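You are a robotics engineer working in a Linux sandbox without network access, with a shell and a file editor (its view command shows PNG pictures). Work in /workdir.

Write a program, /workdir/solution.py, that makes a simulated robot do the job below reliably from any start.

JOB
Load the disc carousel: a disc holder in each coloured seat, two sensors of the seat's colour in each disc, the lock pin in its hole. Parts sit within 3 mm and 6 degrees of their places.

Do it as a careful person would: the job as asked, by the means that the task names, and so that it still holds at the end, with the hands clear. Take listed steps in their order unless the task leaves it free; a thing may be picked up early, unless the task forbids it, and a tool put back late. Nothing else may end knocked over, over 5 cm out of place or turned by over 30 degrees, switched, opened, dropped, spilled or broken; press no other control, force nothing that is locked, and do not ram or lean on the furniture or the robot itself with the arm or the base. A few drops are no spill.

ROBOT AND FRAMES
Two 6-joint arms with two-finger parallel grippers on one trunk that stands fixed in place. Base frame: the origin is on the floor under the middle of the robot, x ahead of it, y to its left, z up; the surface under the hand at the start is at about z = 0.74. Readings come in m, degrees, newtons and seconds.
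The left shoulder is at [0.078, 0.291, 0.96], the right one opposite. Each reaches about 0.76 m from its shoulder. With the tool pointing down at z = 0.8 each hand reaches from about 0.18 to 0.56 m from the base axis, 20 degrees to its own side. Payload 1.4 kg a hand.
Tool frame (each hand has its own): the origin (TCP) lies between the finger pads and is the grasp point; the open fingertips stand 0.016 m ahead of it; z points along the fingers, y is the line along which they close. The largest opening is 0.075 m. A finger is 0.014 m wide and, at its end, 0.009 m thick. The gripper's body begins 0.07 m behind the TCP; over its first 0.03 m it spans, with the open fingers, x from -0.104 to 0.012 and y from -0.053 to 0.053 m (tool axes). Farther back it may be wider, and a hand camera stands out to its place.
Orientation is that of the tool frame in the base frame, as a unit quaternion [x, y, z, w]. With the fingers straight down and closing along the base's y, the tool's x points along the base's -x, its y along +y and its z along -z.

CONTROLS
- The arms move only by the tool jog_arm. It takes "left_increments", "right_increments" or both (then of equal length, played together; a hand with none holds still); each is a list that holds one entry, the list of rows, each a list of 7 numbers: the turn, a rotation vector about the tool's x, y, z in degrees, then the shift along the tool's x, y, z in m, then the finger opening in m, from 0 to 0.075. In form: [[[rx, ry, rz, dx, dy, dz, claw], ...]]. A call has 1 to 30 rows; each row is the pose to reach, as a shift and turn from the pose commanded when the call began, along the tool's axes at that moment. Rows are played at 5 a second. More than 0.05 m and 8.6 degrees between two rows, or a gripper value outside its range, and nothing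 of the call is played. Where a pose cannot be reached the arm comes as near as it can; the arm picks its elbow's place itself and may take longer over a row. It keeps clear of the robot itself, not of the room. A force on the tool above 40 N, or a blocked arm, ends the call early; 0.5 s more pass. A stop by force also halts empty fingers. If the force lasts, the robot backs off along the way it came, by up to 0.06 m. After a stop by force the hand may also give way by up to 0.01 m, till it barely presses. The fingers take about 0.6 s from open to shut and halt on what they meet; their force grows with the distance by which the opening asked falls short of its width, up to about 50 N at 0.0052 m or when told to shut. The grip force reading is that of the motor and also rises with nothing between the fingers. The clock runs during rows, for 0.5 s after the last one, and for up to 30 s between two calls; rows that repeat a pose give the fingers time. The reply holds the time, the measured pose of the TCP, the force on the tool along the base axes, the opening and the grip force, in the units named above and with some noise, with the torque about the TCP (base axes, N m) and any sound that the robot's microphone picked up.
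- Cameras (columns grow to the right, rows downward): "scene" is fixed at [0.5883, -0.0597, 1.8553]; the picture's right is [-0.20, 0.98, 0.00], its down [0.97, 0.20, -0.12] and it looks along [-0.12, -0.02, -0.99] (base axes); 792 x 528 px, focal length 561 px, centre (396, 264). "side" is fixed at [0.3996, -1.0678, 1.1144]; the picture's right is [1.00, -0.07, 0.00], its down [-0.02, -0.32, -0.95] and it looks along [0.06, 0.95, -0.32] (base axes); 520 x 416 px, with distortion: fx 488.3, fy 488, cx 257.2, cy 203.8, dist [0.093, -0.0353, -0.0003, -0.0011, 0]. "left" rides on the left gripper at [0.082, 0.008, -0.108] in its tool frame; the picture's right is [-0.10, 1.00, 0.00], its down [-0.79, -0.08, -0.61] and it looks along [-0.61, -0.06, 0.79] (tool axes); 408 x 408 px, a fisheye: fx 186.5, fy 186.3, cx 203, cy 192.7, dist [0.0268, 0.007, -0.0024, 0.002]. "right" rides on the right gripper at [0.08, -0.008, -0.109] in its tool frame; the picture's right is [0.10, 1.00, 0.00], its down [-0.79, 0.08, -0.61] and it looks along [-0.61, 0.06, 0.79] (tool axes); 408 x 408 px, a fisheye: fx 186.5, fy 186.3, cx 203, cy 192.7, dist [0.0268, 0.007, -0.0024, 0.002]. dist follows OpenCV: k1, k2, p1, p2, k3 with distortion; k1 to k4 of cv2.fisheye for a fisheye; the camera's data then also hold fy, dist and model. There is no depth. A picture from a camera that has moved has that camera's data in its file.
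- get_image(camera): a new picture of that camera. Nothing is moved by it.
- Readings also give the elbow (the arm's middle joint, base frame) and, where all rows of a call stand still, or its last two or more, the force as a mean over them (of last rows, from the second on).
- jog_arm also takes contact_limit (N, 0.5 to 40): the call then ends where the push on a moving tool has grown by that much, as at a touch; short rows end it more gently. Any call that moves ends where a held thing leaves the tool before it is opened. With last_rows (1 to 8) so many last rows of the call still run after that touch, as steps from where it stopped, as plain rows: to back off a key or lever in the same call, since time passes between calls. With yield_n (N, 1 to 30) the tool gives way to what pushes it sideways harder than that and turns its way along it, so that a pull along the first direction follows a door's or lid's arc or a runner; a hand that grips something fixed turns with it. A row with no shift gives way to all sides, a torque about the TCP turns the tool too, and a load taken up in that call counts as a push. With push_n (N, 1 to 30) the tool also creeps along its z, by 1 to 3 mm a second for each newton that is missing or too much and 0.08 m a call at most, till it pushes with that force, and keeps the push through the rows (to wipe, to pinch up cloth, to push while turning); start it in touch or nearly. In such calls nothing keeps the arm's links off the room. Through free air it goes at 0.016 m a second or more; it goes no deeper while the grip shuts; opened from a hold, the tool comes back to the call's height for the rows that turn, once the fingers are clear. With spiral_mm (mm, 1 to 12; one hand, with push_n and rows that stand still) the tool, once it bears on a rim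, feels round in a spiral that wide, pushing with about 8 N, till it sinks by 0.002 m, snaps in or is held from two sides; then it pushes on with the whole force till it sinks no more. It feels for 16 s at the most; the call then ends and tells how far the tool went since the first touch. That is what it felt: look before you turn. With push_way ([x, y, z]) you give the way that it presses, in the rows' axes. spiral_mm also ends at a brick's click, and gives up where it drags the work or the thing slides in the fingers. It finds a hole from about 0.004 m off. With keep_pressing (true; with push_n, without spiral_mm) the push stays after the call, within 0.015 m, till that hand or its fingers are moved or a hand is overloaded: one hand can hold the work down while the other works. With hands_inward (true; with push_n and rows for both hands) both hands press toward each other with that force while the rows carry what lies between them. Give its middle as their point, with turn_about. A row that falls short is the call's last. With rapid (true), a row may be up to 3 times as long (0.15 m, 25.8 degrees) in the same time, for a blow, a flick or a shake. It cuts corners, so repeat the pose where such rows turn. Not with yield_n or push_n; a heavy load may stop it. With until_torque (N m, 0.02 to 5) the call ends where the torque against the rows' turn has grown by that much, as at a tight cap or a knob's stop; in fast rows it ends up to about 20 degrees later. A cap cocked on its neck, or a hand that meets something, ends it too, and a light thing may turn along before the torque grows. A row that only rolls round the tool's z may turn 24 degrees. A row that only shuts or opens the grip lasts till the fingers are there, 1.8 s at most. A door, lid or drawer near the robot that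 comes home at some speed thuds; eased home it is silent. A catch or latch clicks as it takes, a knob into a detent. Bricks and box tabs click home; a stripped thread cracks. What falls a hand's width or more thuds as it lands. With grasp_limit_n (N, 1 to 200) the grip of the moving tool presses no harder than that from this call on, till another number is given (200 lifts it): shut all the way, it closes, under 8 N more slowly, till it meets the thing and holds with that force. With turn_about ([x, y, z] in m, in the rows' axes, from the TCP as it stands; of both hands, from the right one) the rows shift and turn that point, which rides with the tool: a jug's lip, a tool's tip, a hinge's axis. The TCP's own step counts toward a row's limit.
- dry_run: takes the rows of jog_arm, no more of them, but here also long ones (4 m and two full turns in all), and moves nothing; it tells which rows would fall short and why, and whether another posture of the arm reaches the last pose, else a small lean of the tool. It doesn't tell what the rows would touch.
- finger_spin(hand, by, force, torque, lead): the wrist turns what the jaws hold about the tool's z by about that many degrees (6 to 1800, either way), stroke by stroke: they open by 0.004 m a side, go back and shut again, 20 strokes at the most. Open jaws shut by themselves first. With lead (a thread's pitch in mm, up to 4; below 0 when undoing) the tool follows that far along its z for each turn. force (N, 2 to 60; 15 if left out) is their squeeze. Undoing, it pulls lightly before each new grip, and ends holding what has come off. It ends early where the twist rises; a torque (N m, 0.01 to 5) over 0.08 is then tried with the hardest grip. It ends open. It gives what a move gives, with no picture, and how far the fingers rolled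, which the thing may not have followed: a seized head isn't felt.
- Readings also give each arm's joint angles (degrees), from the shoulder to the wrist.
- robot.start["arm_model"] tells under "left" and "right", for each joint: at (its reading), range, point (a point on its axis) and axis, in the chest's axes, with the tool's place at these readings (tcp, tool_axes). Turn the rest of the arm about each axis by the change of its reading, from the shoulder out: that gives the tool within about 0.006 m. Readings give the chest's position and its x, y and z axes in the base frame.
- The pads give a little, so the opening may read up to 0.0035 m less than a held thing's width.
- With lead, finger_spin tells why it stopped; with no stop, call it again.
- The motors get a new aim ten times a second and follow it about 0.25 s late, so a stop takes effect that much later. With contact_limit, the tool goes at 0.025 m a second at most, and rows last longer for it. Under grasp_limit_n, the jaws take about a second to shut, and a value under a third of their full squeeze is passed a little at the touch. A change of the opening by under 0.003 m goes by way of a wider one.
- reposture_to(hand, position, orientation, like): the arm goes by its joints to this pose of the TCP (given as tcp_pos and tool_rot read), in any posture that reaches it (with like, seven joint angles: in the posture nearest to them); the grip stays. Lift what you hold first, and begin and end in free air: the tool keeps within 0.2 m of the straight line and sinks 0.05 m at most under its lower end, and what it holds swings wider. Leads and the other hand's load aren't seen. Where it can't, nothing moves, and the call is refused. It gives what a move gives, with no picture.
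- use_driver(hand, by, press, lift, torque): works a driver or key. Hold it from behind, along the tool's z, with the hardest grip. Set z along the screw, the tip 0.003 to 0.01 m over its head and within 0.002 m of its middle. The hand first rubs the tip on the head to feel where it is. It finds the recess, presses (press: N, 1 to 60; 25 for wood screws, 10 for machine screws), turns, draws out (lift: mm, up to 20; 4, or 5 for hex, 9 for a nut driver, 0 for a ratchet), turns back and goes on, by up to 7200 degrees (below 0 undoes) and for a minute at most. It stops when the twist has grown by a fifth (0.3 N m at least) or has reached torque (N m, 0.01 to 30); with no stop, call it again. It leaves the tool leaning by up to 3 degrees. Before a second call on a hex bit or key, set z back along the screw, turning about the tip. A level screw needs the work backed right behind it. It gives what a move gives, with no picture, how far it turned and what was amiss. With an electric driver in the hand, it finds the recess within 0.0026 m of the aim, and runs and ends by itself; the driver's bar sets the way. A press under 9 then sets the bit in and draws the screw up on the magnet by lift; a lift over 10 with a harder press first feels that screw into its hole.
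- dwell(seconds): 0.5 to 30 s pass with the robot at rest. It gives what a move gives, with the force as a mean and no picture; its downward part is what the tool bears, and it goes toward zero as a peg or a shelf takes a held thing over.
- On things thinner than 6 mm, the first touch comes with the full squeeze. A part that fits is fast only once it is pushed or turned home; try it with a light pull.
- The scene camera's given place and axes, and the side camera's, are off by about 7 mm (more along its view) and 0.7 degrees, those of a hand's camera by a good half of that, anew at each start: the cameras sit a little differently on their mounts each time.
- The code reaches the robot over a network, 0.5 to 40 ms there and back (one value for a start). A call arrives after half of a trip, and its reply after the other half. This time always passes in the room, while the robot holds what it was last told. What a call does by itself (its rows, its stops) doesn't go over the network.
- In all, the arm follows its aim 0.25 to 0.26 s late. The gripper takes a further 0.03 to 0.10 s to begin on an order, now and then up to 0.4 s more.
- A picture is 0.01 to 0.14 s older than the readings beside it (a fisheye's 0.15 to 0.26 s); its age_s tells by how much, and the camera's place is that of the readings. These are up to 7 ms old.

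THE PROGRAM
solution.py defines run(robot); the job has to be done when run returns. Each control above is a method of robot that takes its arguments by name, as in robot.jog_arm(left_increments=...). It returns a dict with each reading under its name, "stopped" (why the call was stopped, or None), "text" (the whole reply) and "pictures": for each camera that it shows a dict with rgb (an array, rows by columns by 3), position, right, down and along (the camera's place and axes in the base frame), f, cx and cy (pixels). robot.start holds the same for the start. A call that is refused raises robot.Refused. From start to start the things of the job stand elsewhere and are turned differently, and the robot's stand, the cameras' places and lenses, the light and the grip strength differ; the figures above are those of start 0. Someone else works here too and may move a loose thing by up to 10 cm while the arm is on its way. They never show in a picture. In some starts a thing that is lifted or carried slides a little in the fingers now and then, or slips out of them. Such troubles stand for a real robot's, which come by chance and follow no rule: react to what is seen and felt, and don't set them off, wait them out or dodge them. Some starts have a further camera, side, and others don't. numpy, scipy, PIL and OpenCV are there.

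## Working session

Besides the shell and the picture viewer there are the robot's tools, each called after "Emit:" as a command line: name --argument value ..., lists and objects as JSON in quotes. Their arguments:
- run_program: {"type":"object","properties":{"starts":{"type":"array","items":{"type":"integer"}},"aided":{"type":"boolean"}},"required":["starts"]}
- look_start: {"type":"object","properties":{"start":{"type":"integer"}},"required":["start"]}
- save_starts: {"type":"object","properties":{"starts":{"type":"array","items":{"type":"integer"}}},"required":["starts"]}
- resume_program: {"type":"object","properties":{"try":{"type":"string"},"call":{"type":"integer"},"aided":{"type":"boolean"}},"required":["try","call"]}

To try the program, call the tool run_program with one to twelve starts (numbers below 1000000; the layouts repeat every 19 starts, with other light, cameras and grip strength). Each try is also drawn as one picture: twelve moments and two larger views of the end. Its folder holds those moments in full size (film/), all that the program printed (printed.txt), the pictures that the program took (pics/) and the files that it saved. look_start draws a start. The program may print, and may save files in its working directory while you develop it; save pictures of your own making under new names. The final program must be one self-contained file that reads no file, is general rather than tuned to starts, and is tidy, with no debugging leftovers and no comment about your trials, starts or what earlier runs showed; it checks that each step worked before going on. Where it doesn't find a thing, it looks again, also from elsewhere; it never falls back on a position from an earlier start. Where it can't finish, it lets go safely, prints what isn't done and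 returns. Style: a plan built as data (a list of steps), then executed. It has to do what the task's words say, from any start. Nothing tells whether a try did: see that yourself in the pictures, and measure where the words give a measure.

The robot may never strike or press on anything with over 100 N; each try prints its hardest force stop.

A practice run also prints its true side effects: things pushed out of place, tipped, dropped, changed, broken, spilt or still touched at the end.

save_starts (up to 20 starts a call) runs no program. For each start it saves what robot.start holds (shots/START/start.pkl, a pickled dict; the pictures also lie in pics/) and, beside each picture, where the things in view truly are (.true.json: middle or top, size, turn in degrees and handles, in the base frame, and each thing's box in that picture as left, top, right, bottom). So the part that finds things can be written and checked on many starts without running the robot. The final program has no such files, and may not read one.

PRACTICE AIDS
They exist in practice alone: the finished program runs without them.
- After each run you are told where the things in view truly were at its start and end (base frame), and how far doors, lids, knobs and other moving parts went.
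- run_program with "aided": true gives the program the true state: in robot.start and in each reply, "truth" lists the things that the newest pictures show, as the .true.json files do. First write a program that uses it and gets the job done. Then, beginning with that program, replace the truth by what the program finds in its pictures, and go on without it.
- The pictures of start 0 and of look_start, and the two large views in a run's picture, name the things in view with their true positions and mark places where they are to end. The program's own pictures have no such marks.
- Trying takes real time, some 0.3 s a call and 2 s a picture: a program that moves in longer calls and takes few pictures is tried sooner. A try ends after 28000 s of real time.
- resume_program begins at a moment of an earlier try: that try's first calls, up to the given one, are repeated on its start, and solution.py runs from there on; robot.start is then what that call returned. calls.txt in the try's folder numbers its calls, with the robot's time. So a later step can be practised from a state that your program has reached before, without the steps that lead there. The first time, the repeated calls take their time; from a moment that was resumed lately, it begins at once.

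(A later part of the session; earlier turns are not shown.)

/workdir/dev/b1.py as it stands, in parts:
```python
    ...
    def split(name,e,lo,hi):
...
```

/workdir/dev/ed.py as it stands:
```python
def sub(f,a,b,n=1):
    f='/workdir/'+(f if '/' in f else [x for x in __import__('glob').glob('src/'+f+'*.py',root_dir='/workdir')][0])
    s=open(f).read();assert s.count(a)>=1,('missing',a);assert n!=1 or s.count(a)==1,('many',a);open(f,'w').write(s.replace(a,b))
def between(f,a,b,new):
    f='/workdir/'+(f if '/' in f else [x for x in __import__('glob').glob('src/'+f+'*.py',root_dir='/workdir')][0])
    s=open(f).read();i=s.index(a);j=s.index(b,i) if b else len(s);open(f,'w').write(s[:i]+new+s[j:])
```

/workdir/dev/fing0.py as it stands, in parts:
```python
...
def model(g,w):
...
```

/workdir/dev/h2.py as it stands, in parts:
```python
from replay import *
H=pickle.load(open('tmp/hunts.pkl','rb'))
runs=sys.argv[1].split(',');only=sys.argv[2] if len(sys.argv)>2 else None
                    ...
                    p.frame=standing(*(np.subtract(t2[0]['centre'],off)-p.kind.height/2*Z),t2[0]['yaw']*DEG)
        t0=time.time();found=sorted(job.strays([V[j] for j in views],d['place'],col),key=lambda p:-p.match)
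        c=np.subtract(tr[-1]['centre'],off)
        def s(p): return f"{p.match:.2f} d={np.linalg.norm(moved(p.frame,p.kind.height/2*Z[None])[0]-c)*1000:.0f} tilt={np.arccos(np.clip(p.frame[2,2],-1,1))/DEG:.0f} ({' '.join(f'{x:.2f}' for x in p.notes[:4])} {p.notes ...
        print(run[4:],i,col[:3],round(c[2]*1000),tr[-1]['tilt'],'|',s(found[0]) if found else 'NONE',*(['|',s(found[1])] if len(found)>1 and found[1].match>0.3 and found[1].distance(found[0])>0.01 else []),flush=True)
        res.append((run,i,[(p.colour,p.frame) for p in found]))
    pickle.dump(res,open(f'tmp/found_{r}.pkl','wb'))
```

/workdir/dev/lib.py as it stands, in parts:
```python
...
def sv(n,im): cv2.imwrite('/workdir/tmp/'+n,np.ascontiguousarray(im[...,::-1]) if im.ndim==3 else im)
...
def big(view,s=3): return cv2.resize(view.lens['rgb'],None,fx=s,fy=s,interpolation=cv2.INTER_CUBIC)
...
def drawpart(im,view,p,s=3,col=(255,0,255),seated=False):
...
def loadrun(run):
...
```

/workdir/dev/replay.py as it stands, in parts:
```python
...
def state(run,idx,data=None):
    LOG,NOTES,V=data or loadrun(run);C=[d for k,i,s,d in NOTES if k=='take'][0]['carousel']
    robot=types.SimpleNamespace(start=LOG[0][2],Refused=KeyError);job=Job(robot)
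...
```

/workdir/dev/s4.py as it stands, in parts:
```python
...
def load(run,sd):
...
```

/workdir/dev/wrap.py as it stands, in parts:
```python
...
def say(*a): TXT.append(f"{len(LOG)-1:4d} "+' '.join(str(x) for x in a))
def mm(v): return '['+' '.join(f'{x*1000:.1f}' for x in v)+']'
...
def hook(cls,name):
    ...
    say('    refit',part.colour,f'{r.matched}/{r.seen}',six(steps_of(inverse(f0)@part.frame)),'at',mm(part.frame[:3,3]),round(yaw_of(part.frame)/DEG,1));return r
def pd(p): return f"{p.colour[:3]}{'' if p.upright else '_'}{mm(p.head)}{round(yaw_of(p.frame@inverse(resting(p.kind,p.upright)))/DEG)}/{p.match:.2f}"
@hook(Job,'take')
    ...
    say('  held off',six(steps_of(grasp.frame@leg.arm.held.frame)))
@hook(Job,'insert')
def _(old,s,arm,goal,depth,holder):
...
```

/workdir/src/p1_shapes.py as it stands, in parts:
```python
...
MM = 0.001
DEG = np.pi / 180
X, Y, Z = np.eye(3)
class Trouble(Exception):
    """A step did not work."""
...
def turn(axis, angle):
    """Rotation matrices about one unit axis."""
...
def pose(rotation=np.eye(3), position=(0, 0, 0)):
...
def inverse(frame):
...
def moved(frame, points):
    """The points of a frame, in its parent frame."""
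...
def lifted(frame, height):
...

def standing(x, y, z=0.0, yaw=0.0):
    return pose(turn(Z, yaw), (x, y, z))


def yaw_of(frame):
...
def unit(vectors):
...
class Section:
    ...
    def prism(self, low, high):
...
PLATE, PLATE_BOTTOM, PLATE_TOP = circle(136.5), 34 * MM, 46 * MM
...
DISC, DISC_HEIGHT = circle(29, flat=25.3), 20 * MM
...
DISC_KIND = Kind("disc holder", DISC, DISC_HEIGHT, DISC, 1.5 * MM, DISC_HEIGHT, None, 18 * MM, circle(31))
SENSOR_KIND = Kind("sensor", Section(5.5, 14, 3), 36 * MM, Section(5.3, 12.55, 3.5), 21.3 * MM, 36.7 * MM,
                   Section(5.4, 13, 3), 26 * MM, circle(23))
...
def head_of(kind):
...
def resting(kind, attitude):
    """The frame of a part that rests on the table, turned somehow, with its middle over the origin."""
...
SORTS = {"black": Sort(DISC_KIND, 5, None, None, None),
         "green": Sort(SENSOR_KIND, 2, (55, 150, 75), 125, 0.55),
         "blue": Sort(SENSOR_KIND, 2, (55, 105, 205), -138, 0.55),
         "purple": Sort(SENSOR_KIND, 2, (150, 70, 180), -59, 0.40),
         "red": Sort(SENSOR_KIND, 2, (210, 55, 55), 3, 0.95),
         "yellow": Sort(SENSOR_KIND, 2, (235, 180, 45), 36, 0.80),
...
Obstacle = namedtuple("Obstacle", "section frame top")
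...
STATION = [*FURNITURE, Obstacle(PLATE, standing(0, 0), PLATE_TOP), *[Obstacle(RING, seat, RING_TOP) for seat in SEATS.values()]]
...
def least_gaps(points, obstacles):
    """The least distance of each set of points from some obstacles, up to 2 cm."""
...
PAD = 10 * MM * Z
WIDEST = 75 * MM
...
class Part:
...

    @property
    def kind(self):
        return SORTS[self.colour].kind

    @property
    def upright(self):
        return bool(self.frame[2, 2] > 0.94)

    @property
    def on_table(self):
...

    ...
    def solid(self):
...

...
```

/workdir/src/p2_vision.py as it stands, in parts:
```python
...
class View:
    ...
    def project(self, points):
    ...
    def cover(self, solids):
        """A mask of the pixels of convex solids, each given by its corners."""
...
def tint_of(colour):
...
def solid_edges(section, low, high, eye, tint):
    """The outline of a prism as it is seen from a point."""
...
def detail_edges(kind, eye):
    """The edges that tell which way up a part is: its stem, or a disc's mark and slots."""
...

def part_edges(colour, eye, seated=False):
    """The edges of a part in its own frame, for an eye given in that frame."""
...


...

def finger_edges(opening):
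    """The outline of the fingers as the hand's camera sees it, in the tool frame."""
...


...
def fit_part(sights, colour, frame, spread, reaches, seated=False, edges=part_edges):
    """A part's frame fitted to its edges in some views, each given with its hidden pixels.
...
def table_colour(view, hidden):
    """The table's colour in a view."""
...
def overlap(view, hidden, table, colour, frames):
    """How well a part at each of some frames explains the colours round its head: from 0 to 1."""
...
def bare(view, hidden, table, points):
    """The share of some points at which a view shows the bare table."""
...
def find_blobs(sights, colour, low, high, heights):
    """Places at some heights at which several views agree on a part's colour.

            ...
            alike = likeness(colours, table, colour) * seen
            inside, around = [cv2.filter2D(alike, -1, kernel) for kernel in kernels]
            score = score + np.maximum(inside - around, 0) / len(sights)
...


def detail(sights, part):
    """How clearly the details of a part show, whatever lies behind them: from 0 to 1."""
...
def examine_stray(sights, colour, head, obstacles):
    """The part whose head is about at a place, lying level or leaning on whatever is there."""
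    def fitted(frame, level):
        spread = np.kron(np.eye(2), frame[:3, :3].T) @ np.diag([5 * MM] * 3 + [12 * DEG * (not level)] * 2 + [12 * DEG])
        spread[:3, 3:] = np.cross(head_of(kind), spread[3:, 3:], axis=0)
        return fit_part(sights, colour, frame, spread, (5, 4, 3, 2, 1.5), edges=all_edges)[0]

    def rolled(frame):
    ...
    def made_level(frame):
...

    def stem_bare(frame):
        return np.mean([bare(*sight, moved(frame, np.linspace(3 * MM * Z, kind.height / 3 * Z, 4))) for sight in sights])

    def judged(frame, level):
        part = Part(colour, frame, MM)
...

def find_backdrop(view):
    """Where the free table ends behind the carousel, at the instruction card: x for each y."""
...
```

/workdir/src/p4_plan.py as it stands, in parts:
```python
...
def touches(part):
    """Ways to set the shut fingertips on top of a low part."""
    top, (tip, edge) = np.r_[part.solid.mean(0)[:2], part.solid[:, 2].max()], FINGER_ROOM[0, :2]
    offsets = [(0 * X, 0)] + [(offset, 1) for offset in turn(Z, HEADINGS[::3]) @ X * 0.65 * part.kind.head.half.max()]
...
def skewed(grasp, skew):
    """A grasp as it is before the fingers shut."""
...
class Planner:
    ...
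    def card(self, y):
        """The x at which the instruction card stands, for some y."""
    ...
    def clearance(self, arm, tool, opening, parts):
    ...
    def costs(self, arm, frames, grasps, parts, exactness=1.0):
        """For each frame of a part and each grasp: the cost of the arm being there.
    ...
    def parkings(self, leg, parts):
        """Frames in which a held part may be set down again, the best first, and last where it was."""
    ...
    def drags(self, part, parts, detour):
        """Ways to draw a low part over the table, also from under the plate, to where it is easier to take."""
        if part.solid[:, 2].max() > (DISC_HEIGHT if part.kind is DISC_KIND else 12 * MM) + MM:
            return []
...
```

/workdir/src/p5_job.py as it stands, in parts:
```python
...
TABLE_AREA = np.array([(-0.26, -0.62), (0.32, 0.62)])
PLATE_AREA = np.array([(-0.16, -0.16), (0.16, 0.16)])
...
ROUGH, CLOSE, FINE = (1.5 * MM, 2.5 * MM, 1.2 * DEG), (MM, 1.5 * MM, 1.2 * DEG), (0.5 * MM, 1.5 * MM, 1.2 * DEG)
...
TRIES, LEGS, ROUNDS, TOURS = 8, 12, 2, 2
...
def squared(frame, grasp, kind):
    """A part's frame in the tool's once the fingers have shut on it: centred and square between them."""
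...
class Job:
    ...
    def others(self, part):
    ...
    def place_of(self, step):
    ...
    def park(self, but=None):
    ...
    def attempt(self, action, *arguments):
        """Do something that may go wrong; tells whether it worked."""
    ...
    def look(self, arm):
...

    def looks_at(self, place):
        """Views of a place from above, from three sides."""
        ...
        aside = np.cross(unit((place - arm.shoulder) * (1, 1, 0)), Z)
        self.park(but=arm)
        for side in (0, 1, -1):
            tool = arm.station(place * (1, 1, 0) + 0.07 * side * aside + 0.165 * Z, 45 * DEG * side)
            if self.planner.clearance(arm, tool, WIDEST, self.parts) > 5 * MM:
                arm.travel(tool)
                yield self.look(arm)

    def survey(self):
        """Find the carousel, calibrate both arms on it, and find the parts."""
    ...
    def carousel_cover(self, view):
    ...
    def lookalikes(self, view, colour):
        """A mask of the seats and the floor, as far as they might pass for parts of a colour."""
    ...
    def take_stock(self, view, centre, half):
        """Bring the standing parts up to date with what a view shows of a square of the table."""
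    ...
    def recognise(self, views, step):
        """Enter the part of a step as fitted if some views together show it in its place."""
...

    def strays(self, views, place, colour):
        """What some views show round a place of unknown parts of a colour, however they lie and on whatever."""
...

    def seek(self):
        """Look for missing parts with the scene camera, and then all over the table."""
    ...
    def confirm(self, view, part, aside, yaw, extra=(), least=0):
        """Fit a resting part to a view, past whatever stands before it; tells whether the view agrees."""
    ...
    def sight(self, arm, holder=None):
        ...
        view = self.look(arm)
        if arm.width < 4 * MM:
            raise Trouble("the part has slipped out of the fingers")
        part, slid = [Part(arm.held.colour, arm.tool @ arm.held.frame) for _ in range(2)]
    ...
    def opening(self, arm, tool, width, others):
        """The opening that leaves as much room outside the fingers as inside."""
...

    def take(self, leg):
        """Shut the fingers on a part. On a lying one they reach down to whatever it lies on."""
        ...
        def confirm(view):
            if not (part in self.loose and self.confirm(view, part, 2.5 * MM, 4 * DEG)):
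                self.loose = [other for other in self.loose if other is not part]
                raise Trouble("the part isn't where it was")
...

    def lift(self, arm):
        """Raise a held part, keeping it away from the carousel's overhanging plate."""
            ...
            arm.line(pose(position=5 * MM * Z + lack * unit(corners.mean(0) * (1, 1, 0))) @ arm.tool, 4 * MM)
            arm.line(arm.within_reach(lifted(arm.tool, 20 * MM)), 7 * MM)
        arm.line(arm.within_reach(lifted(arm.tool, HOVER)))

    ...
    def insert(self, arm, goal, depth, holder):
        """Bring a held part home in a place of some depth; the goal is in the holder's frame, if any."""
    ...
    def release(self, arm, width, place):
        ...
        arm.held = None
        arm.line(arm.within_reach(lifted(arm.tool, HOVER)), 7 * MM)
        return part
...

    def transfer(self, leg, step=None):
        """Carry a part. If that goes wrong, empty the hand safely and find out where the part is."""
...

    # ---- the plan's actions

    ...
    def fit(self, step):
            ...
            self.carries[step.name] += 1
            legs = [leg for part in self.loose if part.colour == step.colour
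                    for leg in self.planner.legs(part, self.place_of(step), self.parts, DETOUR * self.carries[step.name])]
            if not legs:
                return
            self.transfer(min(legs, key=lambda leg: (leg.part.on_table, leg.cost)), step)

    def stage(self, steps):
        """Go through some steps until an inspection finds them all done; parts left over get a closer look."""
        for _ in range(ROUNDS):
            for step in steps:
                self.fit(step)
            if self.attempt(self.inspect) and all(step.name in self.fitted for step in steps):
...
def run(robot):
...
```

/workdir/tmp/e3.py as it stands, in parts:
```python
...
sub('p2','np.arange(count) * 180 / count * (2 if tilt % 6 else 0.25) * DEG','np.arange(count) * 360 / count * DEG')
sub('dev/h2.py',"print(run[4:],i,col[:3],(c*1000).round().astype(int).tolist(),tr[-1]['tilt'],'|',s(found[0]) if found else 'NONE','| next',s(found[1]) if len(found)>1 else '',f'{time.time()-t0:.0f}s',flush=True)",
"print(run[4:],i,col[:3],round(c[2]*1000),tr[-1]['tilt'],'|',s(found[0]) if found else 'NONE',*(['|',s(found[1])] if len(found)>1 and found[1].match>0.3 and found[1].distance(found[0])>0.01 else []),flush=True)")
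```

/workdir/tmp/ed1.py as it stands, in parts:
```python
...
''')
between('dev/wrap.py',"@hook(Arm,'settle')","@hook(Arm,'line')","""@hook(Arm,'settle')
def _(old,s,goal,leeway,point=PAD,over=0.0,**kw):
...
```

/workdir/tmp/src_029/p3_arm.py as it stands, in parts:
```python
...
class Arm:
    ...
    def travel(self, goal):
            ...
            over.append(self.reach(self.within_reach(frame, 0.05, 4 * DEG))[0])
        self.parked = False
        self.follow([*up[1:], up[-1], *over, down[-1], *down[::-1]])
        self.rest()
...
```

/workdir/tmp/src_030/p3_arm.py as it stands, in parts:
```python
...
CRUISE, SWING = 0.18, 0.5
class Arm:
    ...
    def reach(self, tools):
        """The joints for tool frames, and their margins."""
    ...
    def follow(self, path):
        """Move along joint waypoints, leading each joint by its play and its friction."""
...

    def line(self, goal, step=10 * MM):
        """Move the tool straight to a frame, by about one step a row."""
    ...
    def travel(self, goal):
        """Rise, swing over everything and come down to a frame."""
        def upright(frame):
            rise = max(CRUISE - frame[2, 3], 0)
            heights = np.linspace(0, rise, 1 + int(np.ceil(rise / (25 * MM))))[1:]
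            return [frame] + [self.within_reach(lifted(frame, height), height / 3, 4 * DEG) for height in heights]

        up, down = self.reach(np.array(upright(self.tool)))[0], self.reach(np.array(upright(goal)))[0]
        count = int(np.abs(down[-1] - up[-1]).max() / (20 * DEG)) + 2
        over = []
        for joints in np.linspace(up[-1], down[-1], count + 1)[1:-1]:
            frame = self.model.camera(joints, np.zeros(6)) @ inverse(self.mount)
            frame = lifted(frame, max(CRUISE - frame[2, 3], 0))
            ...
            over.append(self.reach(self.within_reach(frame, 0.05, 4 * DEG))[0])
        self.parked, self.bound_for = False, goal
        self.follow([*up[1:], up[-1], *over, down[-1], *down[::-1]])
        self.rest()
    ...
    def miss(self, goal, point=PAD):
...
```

```bash
cd /workdir && export OMP_NUM_THREADS=1 OPENBLAS_NUM_THREADS=1 && cat > tmp/e4.py <<'E'
import sys;sys.path.insert(0,'dev')
from ed import *
between('p2','    def judged(','def find_backdrop','''    def clues(frame):
        stem = moved(frame, np.linspace(3 * MM * Z, kind.height / 3 * Z, 4))
        return (detail(sights, Part(colour, frame)) - 0.6 - np.mean([bare(*sight, stem) for sight in sights])) / 2

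    def judged(frame, level):
        bulk = moved(frame, np.vstack([kind.bulk.prism(z, kind.height - z) for z in np.linspace(0, kind.height / 2, 4)]))
        lowest, gap = bulk[:, 2].min(), least_gaps(bulk[None], obstacles)[0]
        if level and lowest < 4 * MM:
            frame, gap = lifted(frame, -lowest), min(gap, 0)
        matches = sorted(overlap(*sight, colour, [frame])[0] for sight in sights)[len(sights) // 3:]
        share = fit_part(sights, colour, frame, np.zeros(6), (1.5,))[1].share
        unsound = max(gap - 3 * MM, -gap - 7 * MM, -lowest - 3 * MM, 0) / (20 * MM) + 0.1 * (not level)
        part = Part(colour, frame, MM, np.mean(matches) * np.sqrt(share) + clues(frame) - unsound)
        part.notes = (np.mean(matches), share, detail(sights, part), clues(frame), gap)
        return part

    kind, parts = SORTS[colour].kind, []
    attitudes = np.array([turn(Z, heading) @ turn(Y, tilt * 30 * DEG) @ turn(Z, roll * DEG)
                          for tilt, count in enumerate((1, 6, 10, 16, 10, 6, 1))
                          for heading in np.arange(count) * 360 / count * DEG
                          for roll in range(0, 180 if kind is SENSOR_KIND else 1, 30)])
    frames = pose(attitudes, head - attitudes @ head_of(kind))
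    scores = np.mean([overlap(*sight, colour, frames) for sight in sights], 0) + [*map(clues, frames)]
    scores += np.abs(attitudes[:, 2, 2]) > 0.99
    for _ in range(6 if kind is DISC_KIND else 12):
        frame = frames[scores.argmax()]
        scores[frames[:, :3, 2] @ frame[:3, 2] > 0.8] = -np.inf
        if kind is DISC_KIND:
            frame = rolled(fitted(frame, True))
        frame = fitted(frame, False)
        parts += [judged(frame, False), judged(fitted(made_level(frame), True), True)]
    return max(parts, key=lambda part: part.match)


''')
between('p2','    def stem_bare(','    def clues(','')
sub('dev/h2.py',"        print(run[4:]","        if not found or found[0].match<0.6 or np.linalg.norm(moved(found[0].frame,found[0].kind.height/2*Z[None])[0]-c)>0.003: print(run[4:]")
E
python3 tmp/e4.py && time (python3 dev/h2.py 030_0,030_2,030_5 > tmp/o1.txt 2>&1 &  python3 dev/h2.py 030_9,030_11,030_13 > tmp/o2.txt 2>&1; wait); cat tmp/o1.txt tmp/o2.txt
```

```text
0 333 red 64 108 | 0.63 d=3 tilt=114 (0.84 0.65 0.71 0.06 0)
0 445 bla 62 4 | 0.26 d=13 tilt=11 (0.68 0.42 0.70 0.05 -10)
0 477 bla 30 0 | 0.05 d=112 tilt=90 (0.42 0.33 0.61 -0.18 -7)
2 183 gre 64 0 | 0.50 d=17 tilt=106 (0.75 0.87 0.41 -0.10 -4) | 0.43 d=10 tilt=0 (0.70 0.49 0.52 -0.04 3)
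2 418 yel 12 72 | -0.41 d=91 tilt=90 (0.27 0.30 0.42 -0.34 7)
2 457 yel 70 0 | NONE
2 487 ora 61 28 | 0.60 d=1 tilt=28 (0.91 1.00 0.44 -0.08 -10)
5 115 bla 30 90 | 0.57 d=2 tilt=90 (0.86 0.60 0.41 -0.09 0)
5 262 blu 56 76 | 0.54 d=6 tilt=90 (0.79 0.71 0.48 -0.06 4)
5 474 bla 82 0 | 0.07 d=284 tilt=0 (0.36 0.27 0.36 -0.12 -0)
9 149 bla 30 0 | NONE
9 355 yel 64 0 | 0.46 d=4 tilt=0 (0.56 0.63 0.64 0.02 -2)
9 419 ora 69 180 | 0.47 d=0 tilt=180 (0.73 0.30 0.73 0.07 0)
9 481 bla 56 0 | 0.32 d=6 tilt=180 (0.87 0.46 0.40 -0.10 -10)
11 131 bla 30 0 | 0.12 d=147 tilt=0 (0.44 0.25 0.40 -0.10 -3)
11 193 gre 14 93 | 0.50 d=1 tilt=90 (0.59 0.80 0.71 -0.02 -4)
11 253 blu 19 8 | 0.46 d=2 tilt=10 (0.68 0.93 0.42 -0.09 -7)
11 285 blu -735 91 | NONE
11 347 pur 55 80 | 0.80 d=3 tilt=90 (0.85 0.83 0.66 0.03 2)
11 505 ora 45 0 | 0.55 d=16 tilt=90 (0.82 0.57 0.47 -0.06 -1)
11 534 bla 71 145 | 0.39 d=9 tilt=90 (0.67 0.36 0.58 -0.01 -4)
13 161 bla 10 0 | 0.86 d=69 tilt=0 (0.73 0.95 0.88 0.14 0)
13 193 gre 19 153 | 0.37 d=6 tilt=160 (0.79 0.52 0.41 -0.10 -5)
13 231 blu -735 91 | NONE
13 350 red -586 93 | NONE
13 436 yel 14 90 | 0.44 d=2 tilt=90 (0.67 0.56 0.51 -0.06 0)
13 498 bla 30 90 | 0.19 d=211 tilt=180 (0.51 0.33 0.40 -0.10 -7)
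13 525 bla -730 0 | 0.15 d=779 tilt=90 (0.42 0.24 0.48 -0.06 -4)
real	3m11.781s
user	6m2.612s
sys	0m1.603s
```

```bash
cd /workdir && export OMP_NUM_THREADS=1 OPENBLAS_NUM_THREADS=1 && cat > dev/h3.py <<'E'
from replay import *
H=pickle.load(open('tmp/hunts.pkl','rb'))
C={};ims=[]
for a in sys.argv[1:]:
    r,i=a.split(':');run,i,col,views,tr=[h for h in H if h[0]==r and h[1]==int(i)][0]
    if r not in C: C[r]=loadrun(r)
    LOG,NOTES,V=C[r];car=[d for k,i,s,d in NOTES if k=='take'][0]['carousel']
    c=np.subtract(tr[-1]['centre'],(round(car[0,3]/.05-.6)*.05+.03,round(car[1,3]/.05-.6)*.05+.03,.74))
    found=[f for _,j,f in pickle.load(open(f'tmp/found_{r}.pkl','rb')) if j==i and _==r][0]
    for j in views:
        v=V[j];u=np.clip(v.project(c[None])[0],42,366).astype(int);im=big(v,3)
        for f in found[:1]: drawpart(im,v,Part(*f),3)
        b=im[(u[1]-42)*3:(u[1]+42)*3,(u[0]-42)*3:(u[0]+42)*3].copy();cv2.putText(b,a+' '+str(tr[0]['tilt']),(3,14),0,0.5,(255,255,0),1);ims.append(b)
n=6;ims+=[ims[0]*0]*(-len(ims)%n)
sv('a.png',np.vstack([np.hstack(ims[i:i+n]) for i in range(0,len(ims),n)]))
E
rm -f tmp/a.png; python3 dev/h3.py 030_0:445 030_2:183 030_9:481 030_2:418 030_2:457 030_11:505
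```

```text
(no output)
```

View /workdir/tmp/a.png

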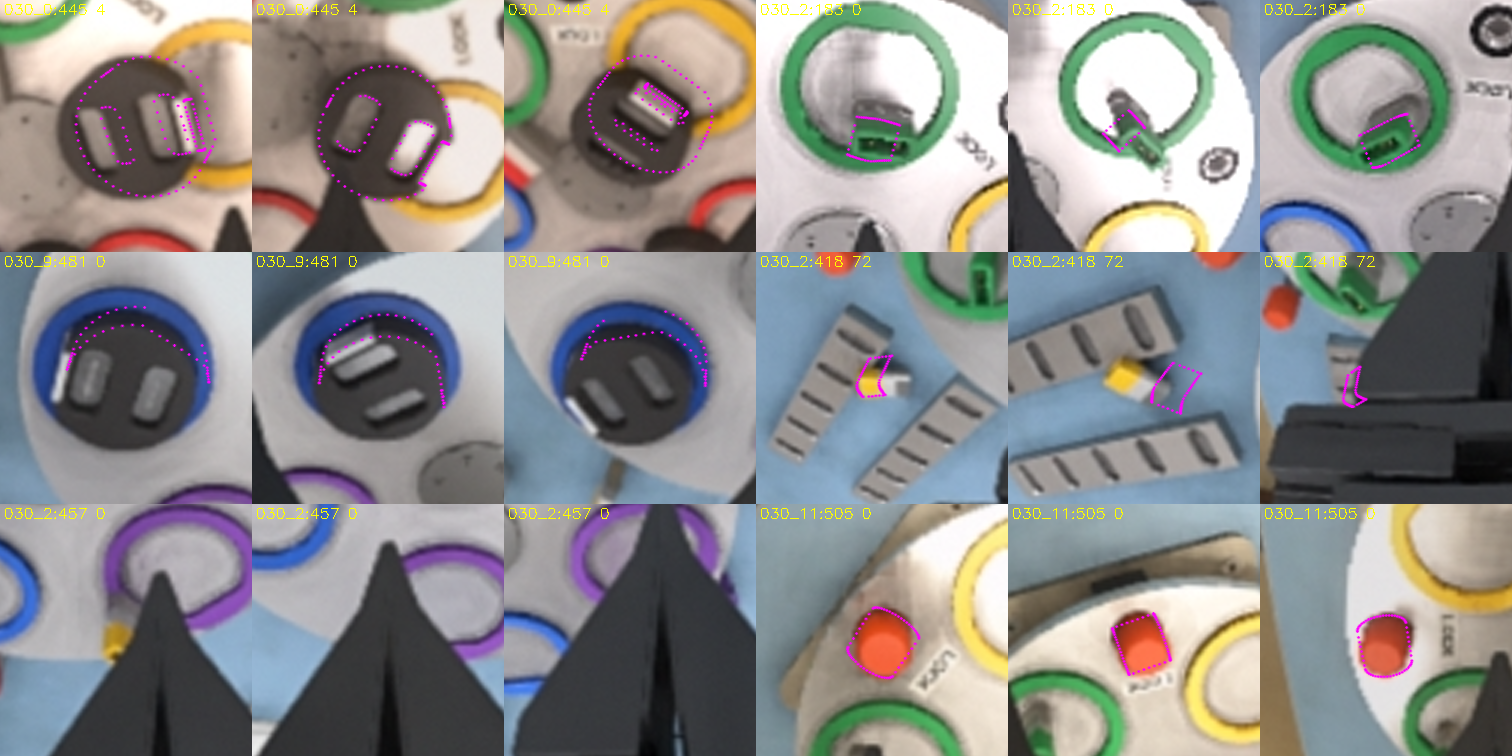

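```bash
cd /workdir && export OMP_NUM_THREADS=1 OPENBLAS_NUM_THREADS=1 && cat > tmp/e5.py <<'E'
import sys;sys.path.insert(0,'dev')
from ed import *
sub('p2','''            inside, around = [cv2.filter2D(alike, -1, kernel) for kernel in kernels]''','''            inside, around = [cv2.filter2D(alike, -1, kernel) / np.maximum(cv2.filter2D(np.float32(seen), -1, kernel), 0.6)
                              for kernel in kernels]''')
between('p2','def part_edges','def finger_edges','''def head_edges(colour, eye, seated=False):
    """The outline of a part's head in the part's frame, for an eye given in that frame."""
    kind = SORTS[colour].kind
    edges = solid_edges(kind.head, kind.head_low, kind.head_top, eye, tint_of(colour))
    x, y, z = edges[:, 0].T
    marked = (x > DISC.flat - MM) & (np.abs(y) < 12.5 * MM) & (z > kind.head_low) & (eye[2] > 0)
    return edges[~marked & ~(seated & (z < kind.head_top))] if kind is DISC_KIND else edges


def all_edges(colour, eye, seated=False):
    return np.concatenate([head_edges(colour, eye, seated), detail_edges(SORTS[colour].kind, eye)])


def part_edges(colour, eye, seated=False):
    """The edges of a part that show on any ground."""
    return (head_edges if SORTS[colour].kind.stem else all_edges)(colour, eye, seated)


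''')
sub('p2','''    def fitted(frame, level):''','''    def fitted(frame, level, reaches=(5, 4, 3, 2, 1.5), edges=all_edges):''')
sub('p2','''spread, (5, 4, 3, 2, 1.5), edges=all_edges)[0]''','''spread, reaches, edges=edges)[0]''')
sub('p2','''        if kind is DISC_KIND:
            frame = rolled(fitted(frame, True))
        frame = fitted(frame, False)
''','''        frame = fitted(frame, True, (9, 7, 5), head_edges)
        frame = fitted(rolled(frame) if kind is DISC_KIND else frame, False)
''')
E
python3 tmp/e5.py && time (python3 dev/h2.py 030_0,030_2,030_5 > tmp/o1.txt 2>&1 &  python3 dev/h2.py 030_9,030_11,030_13 > tmp/o2.txt 2>&1; wait); cat tmp/o1.txt tmp/o2.txt
```

```text
0 306 red 13 90 | 0.52 d=2 tilt=99 (0.77 0.74 0.55 -0.04 3)
0 477 bla 30 0 | 0.18 d=174 tilt=0 (0.37 0.31 0.55 -0.02 -5)
2 418 yel 12 72 | -0.40 d=99 tilt=90 (0.14 0.26 0.32 -0.47 3)
2 457 yel 70 0 | 0.19 d=13 tilt=0 (0.27 1.00 0.44 -0.08 -6)
2 487 ora 61 28 | 0.68 d=4 tilt=36 (0.91 0.82 0.53 -0.03 -7)
5 115 bla 30 90 | 0.56 d=2 tilt=90 (0.85 0.59 0.41 -0.10 0)
5 262 blu 56 76 | 0.66 d=4 tilt=90 (0.82 0.74 0.51 -0.04 3)
5 474 bla 82 0 | 0.19 d=286 tilt=0 (0.36 0.41 0.52 -0.04 1)
9 419 ora 69 180 | 0.55 d=21 tilt=90 (0.70 0.49 0.71 0.06 -4) | 0.40 d=95 tilt=0 (0.66 0.57 0.39 -0.11 -4)
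9 481 bla 56 0 | 0.50 d=8 tilt=169 (0.88 0.63 0.40 -0.10 -5)
11 193 gre 14 93 | 0.50 d=1 tilt=90 (0.59 0.79 0.71 -0.02 -4)
11 253 blu 19 8 | 0.47 d=2 tilt=10 (0.68 0.93 0.43 -0.09 -7)
11 285 blu -735 91 | NONE
11 347 pur 55 80 | 0.80 d=4 tilt=90 (0.85 0.83 0.66 0.03 2)
11 505 ora 45 0 | 0.58 d=17 tilt=90 (0.82 0.51 0.59 -0.00 -2)
11 534 bla 71 145 | 0.37 d=4 tilt=180 (0.71 0.53 0.40 -0.10 -8)
13 161 bla 10 0 | 0.86 d=69 tilt=0 (0.73 0.95 0.88 0.14 0) | 0.34 d=2 tilt=0 (0.69 1.00 0.40 -0.10 -12)
13 193 gre 19 153 | 0.45 d=4 tilt=159 (0.82 0.55 0.48 -0.06 -5)
13 231 blu -735 91 | NONE
13 350 red -586 93 | NONE
13 436 yel 14 90 | 0.43 d=2 tilt=90 (0.67 0.58 0.51 -0.08 0)
13 498 bla 30 90 | 0.19 d=211 tilt=180 (0.51 0.32 0.40 -0.10 -6)
13 525 bla -730 0 | 0.13 d=783 tilt=90 (0.50 0.29 0.44 -0.08 4)
real	3m53.528s
user	7m16.362s
sys	0m1.666s
```

```bash
cd /workdir && export OMP_NUM_THREADS=1 OPENBLAS_NUM_THREADS=1 && cat > tmp/e6.py <<'E'
import sys;sys.path.insert(0,'dev')
from ed import *
# arms
sub('p3','def line(self, goal, step=10 * MM)','def line(self, goal, step=7 * MM)')
between('p3','''        def upright(frame):''','''        count = int(np.abs(down''','''        def upright(frame):
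            rise, heights = CRUISE - frame[2, 3], 3 * MM * np.arange(1, 9) ** 2
            heights = [*heights[heights < rise], max(rise, 0)]
            return [frame] + [self.within_reach(lifted(frame, height), height / 3, min(height * 3, 4 * DEG)) for height in heights]

        up, (down, margins) = self.reach(np.array(upright(self.tool)))[0], self.reach(np.array(upright(goal)))
        self.bound_for = goal
        if margins.min() < -DEG:
            raise Trouble(f"the {self.side} arm can't reach")
''')
sub('p3','        self.parked, self.bound_for = False, goal\n','        self.parked = False\n')
# looking
between('p5','    def looks_at(','    def survey(','''    def looks_at(self, place, beyond=0.0):
        """Views of a place from above, from three sides. From beyond it, the fingers hide less of its surroundings."""
        arm = min(self.arms, key=lambda arm: np.linalg.norm((arm.shoulder - place)[:2]))
        ahead = unit((place - arm.shoulder) * (1, 1, 0))
        self.park(but=arm)
        for side in (0, 1, -1):
            tool = arm.station(place * (1, 1, 0) + beyond * ahead + 0.07 * side * np.cross(ahead, Z) + 0.165 * Z, 45 * DEG * side)
            if self.planner.clearance(arm, tool, WIDEST, self.parts) > 5 * MM:
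                arm.travel(tool)
                yield self.look(arm)

''')
between('p5','    def strays(','    def seek(','''    def strays(self, views, place, half, colour):
        """What views of a square show of unknown parts of a colour, low on the table or high on the plate."""
        known = [part.solid for part in self.parts if colour == "black" or part.kind is not DISC_KIND]
        obstacles = STATION + [part.obstacle for part in self.parts]
        for heights, area in (((3 * MM, PLATE_TOP), TABLE_AREA), ((PLATE_TOP, 0.1), PLATE_AREA)):
            (low, high), sights = np.clip([place[:2] - half, place[:2] + half], *area), []
            if len(views) < 2 or (high - low).min() < 0.02:
                continue
            for view in views:
                carousel = self.carousel_cover(view)
                hidden = view.hidden | view.cover(known) | self.lookalikes(view, colour) | carousel * (area is TABLE_AREA)
                sights.append((view, hidden, table_colour(view, view.hidden | carousel)))
            for head in find_blobs(sights, colour, low, high, heights):
                if head[0] < self.planner.card(head[1]):
                    yield examine_stray(sights, colour, head, obstacles)

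    def hunt(self, place, colours, step=None):
        """Look for parts of some colours round a place, unless a step is done after all; look twice where in doubt."""
        def best(*arguments):
            return max(self.strays(*arguments), key=lambda part: part.match, default=Part(colour, np.eye(4)))

        views = list(self.looks_at(place, 0.04))
        if step and views and self.recognise(views, step):
            return
        for colour in colours:
            part = best(views, place, 0.2, colour)
            if 0.2 < part.match < 0.8:
                part = best(views + list(self.looks_at(part.head)), part.head, 0.04, colour)
            if part.match > 0.38:
                self.loose.append(part)

''')
between('p5','    def take(self','    def lift(','''    def verify(self, view, part):
        """Fit a loose part to a view, or strike it off."""
        if not (part in self.loose and self.confirm(view, part, 2.5 * MM, 4 * DEG)):
            self.loose = self.loose[:] if part not in self.loose else [other for other in self.loose if other is not part]
            raise Trouble("the part isn't where it was")

    def approach(self, arm, part, grasp):
        """Bring the fingers just over a part, after a look at it and at what stands near it."""
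        def cost():
            return self.planner.costs(arm, part.frame[None], [grasp], self.others(part)).item()

        colour, planned = part.colour, cost()
        arm.opening = self.opening(arm, part.frame @ grasp.frame, grasp.width, self.others(part)) * bool(grasp.width)
        arm.travel(arm.within_reach(backed(part.frame @ grasp.frame, HOVER + 15 * MM), 20 * MM))
        view = self.look(arm)
        self.take_stock(view, part.frame[:2, 3], 0.14)
        self.verify(view, part)
        if part.colour != colour or cost() > 1.3 * planned + 2:
            raise Trouble("the part stands otherwise than planned")
        above = max(part.top - moved(part.frame @ grasp.frame, PAD[None])[0, 2], 0) + 13 * MM
        arm.line(arm.within_reach(backed(part.frame @ grasp.frame, above)))
        self.verify(self.look(arm), part)
        arm.settle(arm.within_reach(backed(part.frame @ grasp.frame, above)), ROUGH)

    def take(self, leg):
        """Shut the fingers on a part."""
        arm, part, grasp = leg.arm, leg.part, skewed(leg.grasp, leg.skew)
        self.approach(arm, part, grasp)
        arm.line(part.frame @ grasp.frame, 5 * MM)
        arm.settle(part.frame @ grasp.frame, CLOSE)
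        self.verify(self.look(arm), part)
        if arm.miss(part.frame @ grasp.frame)[2] > 5 * MM:
            raise Trouble("the hand doesn't get down to the part")
        held = inverse(arm.tool) @ part.frame
        arm.grip(0)
        self.loose.remove(part)
        if not (leg.grasp.width - 5 * MM if grasp.square else 4 * MM) < arm.width < leg.grasp.width + 2.5 * MM:
            arm.grip(grasp.width + SPARE)
            raise Trouble("the fingers missed the part")
        arm.held = Part(part.colour, squared(held, leg.grasp, part.kind))

    def drag(self, leg):
        """Draw a part along with the shut fingertips pressed on it; it is left to be looked for anew."""
        arm, part, shift = leg.arm, leg.part, (leg.goal - leg.part.frame)[:3, 3]
        self.approach(arm, part, leg.grasp)
        self.loose.remove(part)
        self.planner.failures.append((arm, arm.bound_for))
        pressed = lifted(part.frame @ leg.grasp.frame, -10 * MM)
        arm.line(pressed, 4 * MM)
        arm.follow(arm.reach(pose(position=np.linspace(0, shift, round(np.linalg.norm(shift) / (5 * MM)))) @ pressed)[0])
        arm.line(arm.within_reach(lifted(arm.tool, HOVER)))

''')
sub('p5','''self.loose = self.loose[:] if part not in self.loose else [other for other in self.loose if other is not part]''','''self.loose = [other for other in self.loose if other is not part]''')
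sub('p5','''        self.park(but=arm)
        self.take(leg)
''','''        self.park(but=arm)
        if not leg.grasp.width:
            return self.drag(leg)
        self.take(leg)
''')
between('p5','    def transfer(','    # ---- the plan','''    def let_go(self, arm):
        """Lower a held part on whatever is under it, and open the fingers."""
        tools = lifted(arm.tool, -np.arange(0, 0.3, 2 * MM)[:, None])
        corners = moved(tools, arm.held.solid)
        gaps = np.min([*self.planner.gaps(arm, tools, arm.width, self.parts), corners[..., 2].min(1),
                       least_gaps(corners, STATION + [part.obstacle for part in self.parts])], 0)
        self.attempt(arm.line, tools[np.argmax(gaps < 2 * MM)], 4 * MM)
        arm.grip(arm.width + 2 * SPARE)

    def transfer(self, leg, step=None):
        """Carry a part. If that goes wrong, empty the hand safely and find out where the part is."""
        arm, count = leg.arm, len(self.parts)
        if not self.attempt(self.carry, leg, step) and (arm.holding or not arm.held):
            self.planner.failures.append((arm, arm.bound_for))
        for place in self.planner.parkings(leg, self.parts) if arm.holding else ():
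            if arm.holding:
                self.attempt(self.set_down, leg, place)
        if arm.holding:
            self.attempt(self.let_go, arm)
        arm.held = None
        if len(self.parts) < count:
            self.attempt(self.hunt, arm.tool[:3, 3], [leg.part.colour], step if leg.last else None)
        self.attempt(self.seek)

''')
sub('p3','''    @property
    def base(self):''','''    @property
    def holding(self):
        return self.held is not None and self.width > 4 * MM

    @property
    def base(self):''')
sub('p5','''        if arm.width < 4 * MM:
            raise Trouble("the part has slipped''','''        if not arm.holding:
            raise Trouble("the part has slipped''')
between('p5','            legs = [leg for part in self.loose if part.colour == step.colour','            if not legs:\n                return\n            self.transfer(min(legs, key=lambda leg: (leg','''            parts, detour = [part for part in self.loose if part.colour == step.colour], DETOUR * self.carries[step.name]
            legs = [leg for part in parts for leg in self.planner.legs(part, self.place_of(step), self.parts, detour)]
            if min([leg.cost for leg in legs], default=np.inf) > DRAG_COST + detour + 2:
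                legs += [leg for part in parts for leg in self.planner.drags(part, self.parts, detour)]
''')
sub('p5','''        for _ in range(ROUNDS):
''','''        for _ in range(ROUNDS):
            self.tours = max(self.tours, 1)
''')
sub('p5','arm.line(arm.within_reach(lifted(arm.tool, 20 * MM)), 7 * MM)','arm.line(arm.within_reach(lifted(arm.tool, 20 * MM)))')
sub('p5','arm.line(arm.within_reach(lifted(arm.tool, HOVER)), 7 * MM)','arm.line(arm.within_reach(lifted(arm.tool, HOVER)))')
sub('p1','''def standing(''','''def backed(tool, distance):
    """A tool frame drawn back as nearly upward as the fingers can slide along what is between them."""
    return pose(position=distance * unit(Z - tool[2, 1] * tool[:3, 1])) @ tool


def standing(''')
sub('p1','''    @property
    def obstacle(self):
        if self.upright:
            return Obstacle(self.kind.bulk, self.frame, self.solid[:, 2].max())
        return Obstacle(self.kind.fallen, pose(position=self.solid.mean(0)), self.solid[:, 2].max())''','''    @property
    def top(self):
        return self.solid[:, 2].max()

    @property
    def obstacle(self):
        if self.upright:
            return Obstacle(self.kind.bulk, self.frame, self.top)
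        return Obstacle(self.kind.fallen, pose(position=self.solid.mean(0)), self.top)''')
sub('p4','np.r_[part.solid.mean(0)[:2], part.solid[:, 2].max()]','np.r_[part.solid.mean(0)[:2], part.top]')
sub('p4','if part.solid[:, 2].max() > (DISC','if part.top > (DISC')
sub('dev/wrap.py','''{round(yaw_of(p.frame@inverse(resting(p.kind,p.upright)))/DEG)}/''','''{round(yaw_of(p.frame)/DEG) if p.upright else p.frame[2,:3].round(2).tolist()}/''')
sub('dev/wrap.py','''@hook(Job,'insert')''','''@hook(Job,'drag')
def _(old,s,leg):
    part,grasp=leg.part,leg.grasp;NOTES.append(('take',len(LOG),leg.arm.side,dict(colour=part.colour,frame=part.frame,grasp=grasp.frame,width=grasp.width,skew=leg.skew.turn,last=leg.last,carousel=leg.arm.model.carousel,parts=[(p.colour,p.frame) for p in s.loose],fitted={k:(p.colour,p.frame) for k,p in s.fitted.items()})))
    say(' DRAG',leg.arm.side,pd(part),'by',mm((leg.goal-part.frame)[:3,3]),'tilt',round(np.arcsin(-(part.frame@grasp.frame)[2,0])/DEG),'cost',round(leg.cost,1));old(s,leg)
@hook(Job,'strays')
def _(old,s,*a):
    for p in old(s,*a):
        if p.match>0.15: say('  stray',pd(p))
        yield p
@hook(Job,'insert')''')
sub('dev/h2.py',"d['place'],col)","d['place'],0.2,col)")
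E
python3 tmp/e6.py && cat dev/t2.py dev/lay.py | head -70
```

```text
from lay import *
steps=[('black',SEATS[c],c) for c in SEATS]+[(c,SEATS[c]@SLOTS[k],k) for c in ('green','blue','purple','red','yellow') for k in SLOTS]+[('orange',LOCK,'')]
FULL=[Part(c,g) for c,g,_ in steps[:-1]]
def desc(l,room,P):
    others=[p for p in P if p is not l.part];T=l.part.frame@skewed(l.grasp,l.skew).frame;G=l.goal@l.grasp.frame
    pad=moved(l.grasp.frame,PAD[None])[0]*1000
    return f"{l.arm.side[0]}{'' if l.grasp.square else ' ROUGH'} t{np.degrees(np.arcsin(-l.grasp.frame[2,0])):.0f} w{l.grasp.width*1000:.0f} sk{(steps_of(l.skew.turn)[4:]/DEG).round() if l.skew.cost else 0} pad{pad[1]:.0f},{pad[2]:.0f} gap {(room.gaps(l.arm,T[None],l.grasp.width+SPARE,others)[:,0]*1000).round().astype(int).tolist()}/{room.clearance(l.arm,G,l.grasp.width+SPARE,others)*1000:.0f} elb {l.arm.reach(T)[0][2]/DEG:.0f}/{l.arm.reach(G)[0][2]/DEG:.0f} c{l.cost:.1f}"+('' if l.last else f" ->{l.goal[:2,3].round(2)}")
def simulate(C,arms,room,P,show=8):
    done=[];bad=0
    for p in P:
        if p.kind is DISC_KIND: continue
        o=[q for q in P if q is not p]
        now,then=room.takes(p,o)[1].min(),room.takes(p,o+FULL)[1].min()
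        if then>now+3:
            goal=[g for c,g,_ in steps if c==p.colour][0]
            L=[l for l in room.legs(p,goal,P,-99,FULL) if not l.last]
            if L: l=min(L,key=lambda l:l.cost);print('   early',p.colour,(C@p.frame)[:2,3].round(2),round(now,1),round(then,1),desc(l,room,P));p.frame=l.goal
    for col,goal,nm in steps:
        for n in range(3):
            L=[l for p in P if p.colour==col and p not in done for l in room.legs(p,goal,P,DETOUR*(1+n))]
            if not L:
                p=[p for p in P if p.colour==col and p not in done][0];bad+=1
                print('   IMPOSSIBLE',col,nm,(C@p.frame)[:2,3].round(3),p.frame[:2,3].round(3),round(yaw_of(p.frame)/DEG),'take',room.takes(p,[q for q in P if q is not p])[1].min());p.frame=goal;done.append(p);break
            l=min(L,key=lambda l:l.cost)
            if l.cost>show or not l.last: print('  ',col,nm,(C@l.part.frame)[:2,3].round(2),desc(l,room,P))
            l.part.frame=l.goal
            if l.last: done.append(l.part);break
    return bad
if __name__=='__main__':
  for s in map(int,sys.argv[1:]):
    t=time.time();C,arms,room,P=layout(s);print('==',s,C[:2,3]);simulate(C,arms,room,P);print('  t',round(time.time()-t,1),flush=True)
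from lib import *
import types
CC=pickle.load(open('tmp/car2.pkl','rb'))
def layout(s):
    st=pickle.load(open(f'shots/{s}/start.pkl','rb'))
    C,(by,bx)=CC[s];C=standing(np.round((C[0,3]-0.03)/0.05)*0.05+0.03,np.round((C[1,3]-0.03)/0.05)*0.05+0.03,0.74)
    bx=np.where(bx<0.155,0.5,bx)
    robot=types.SimpleNamespace(start=st)
    arms=[Arm(robot,sd) for sd in ('left','right')]
    for a in arms: a.model.carousel=C
    room=Planner(arms,(by,bx))
    P=truth(s)
    for p in P:
        p.frame=inverse(C)@p.frame@standing(0,0,0,-90*DEG if p.colour=='black' else 90*DEG)
        if p.colour=='black': p.frame=p.frame@standing(0.002,0)
    return C,arms,room,P
```

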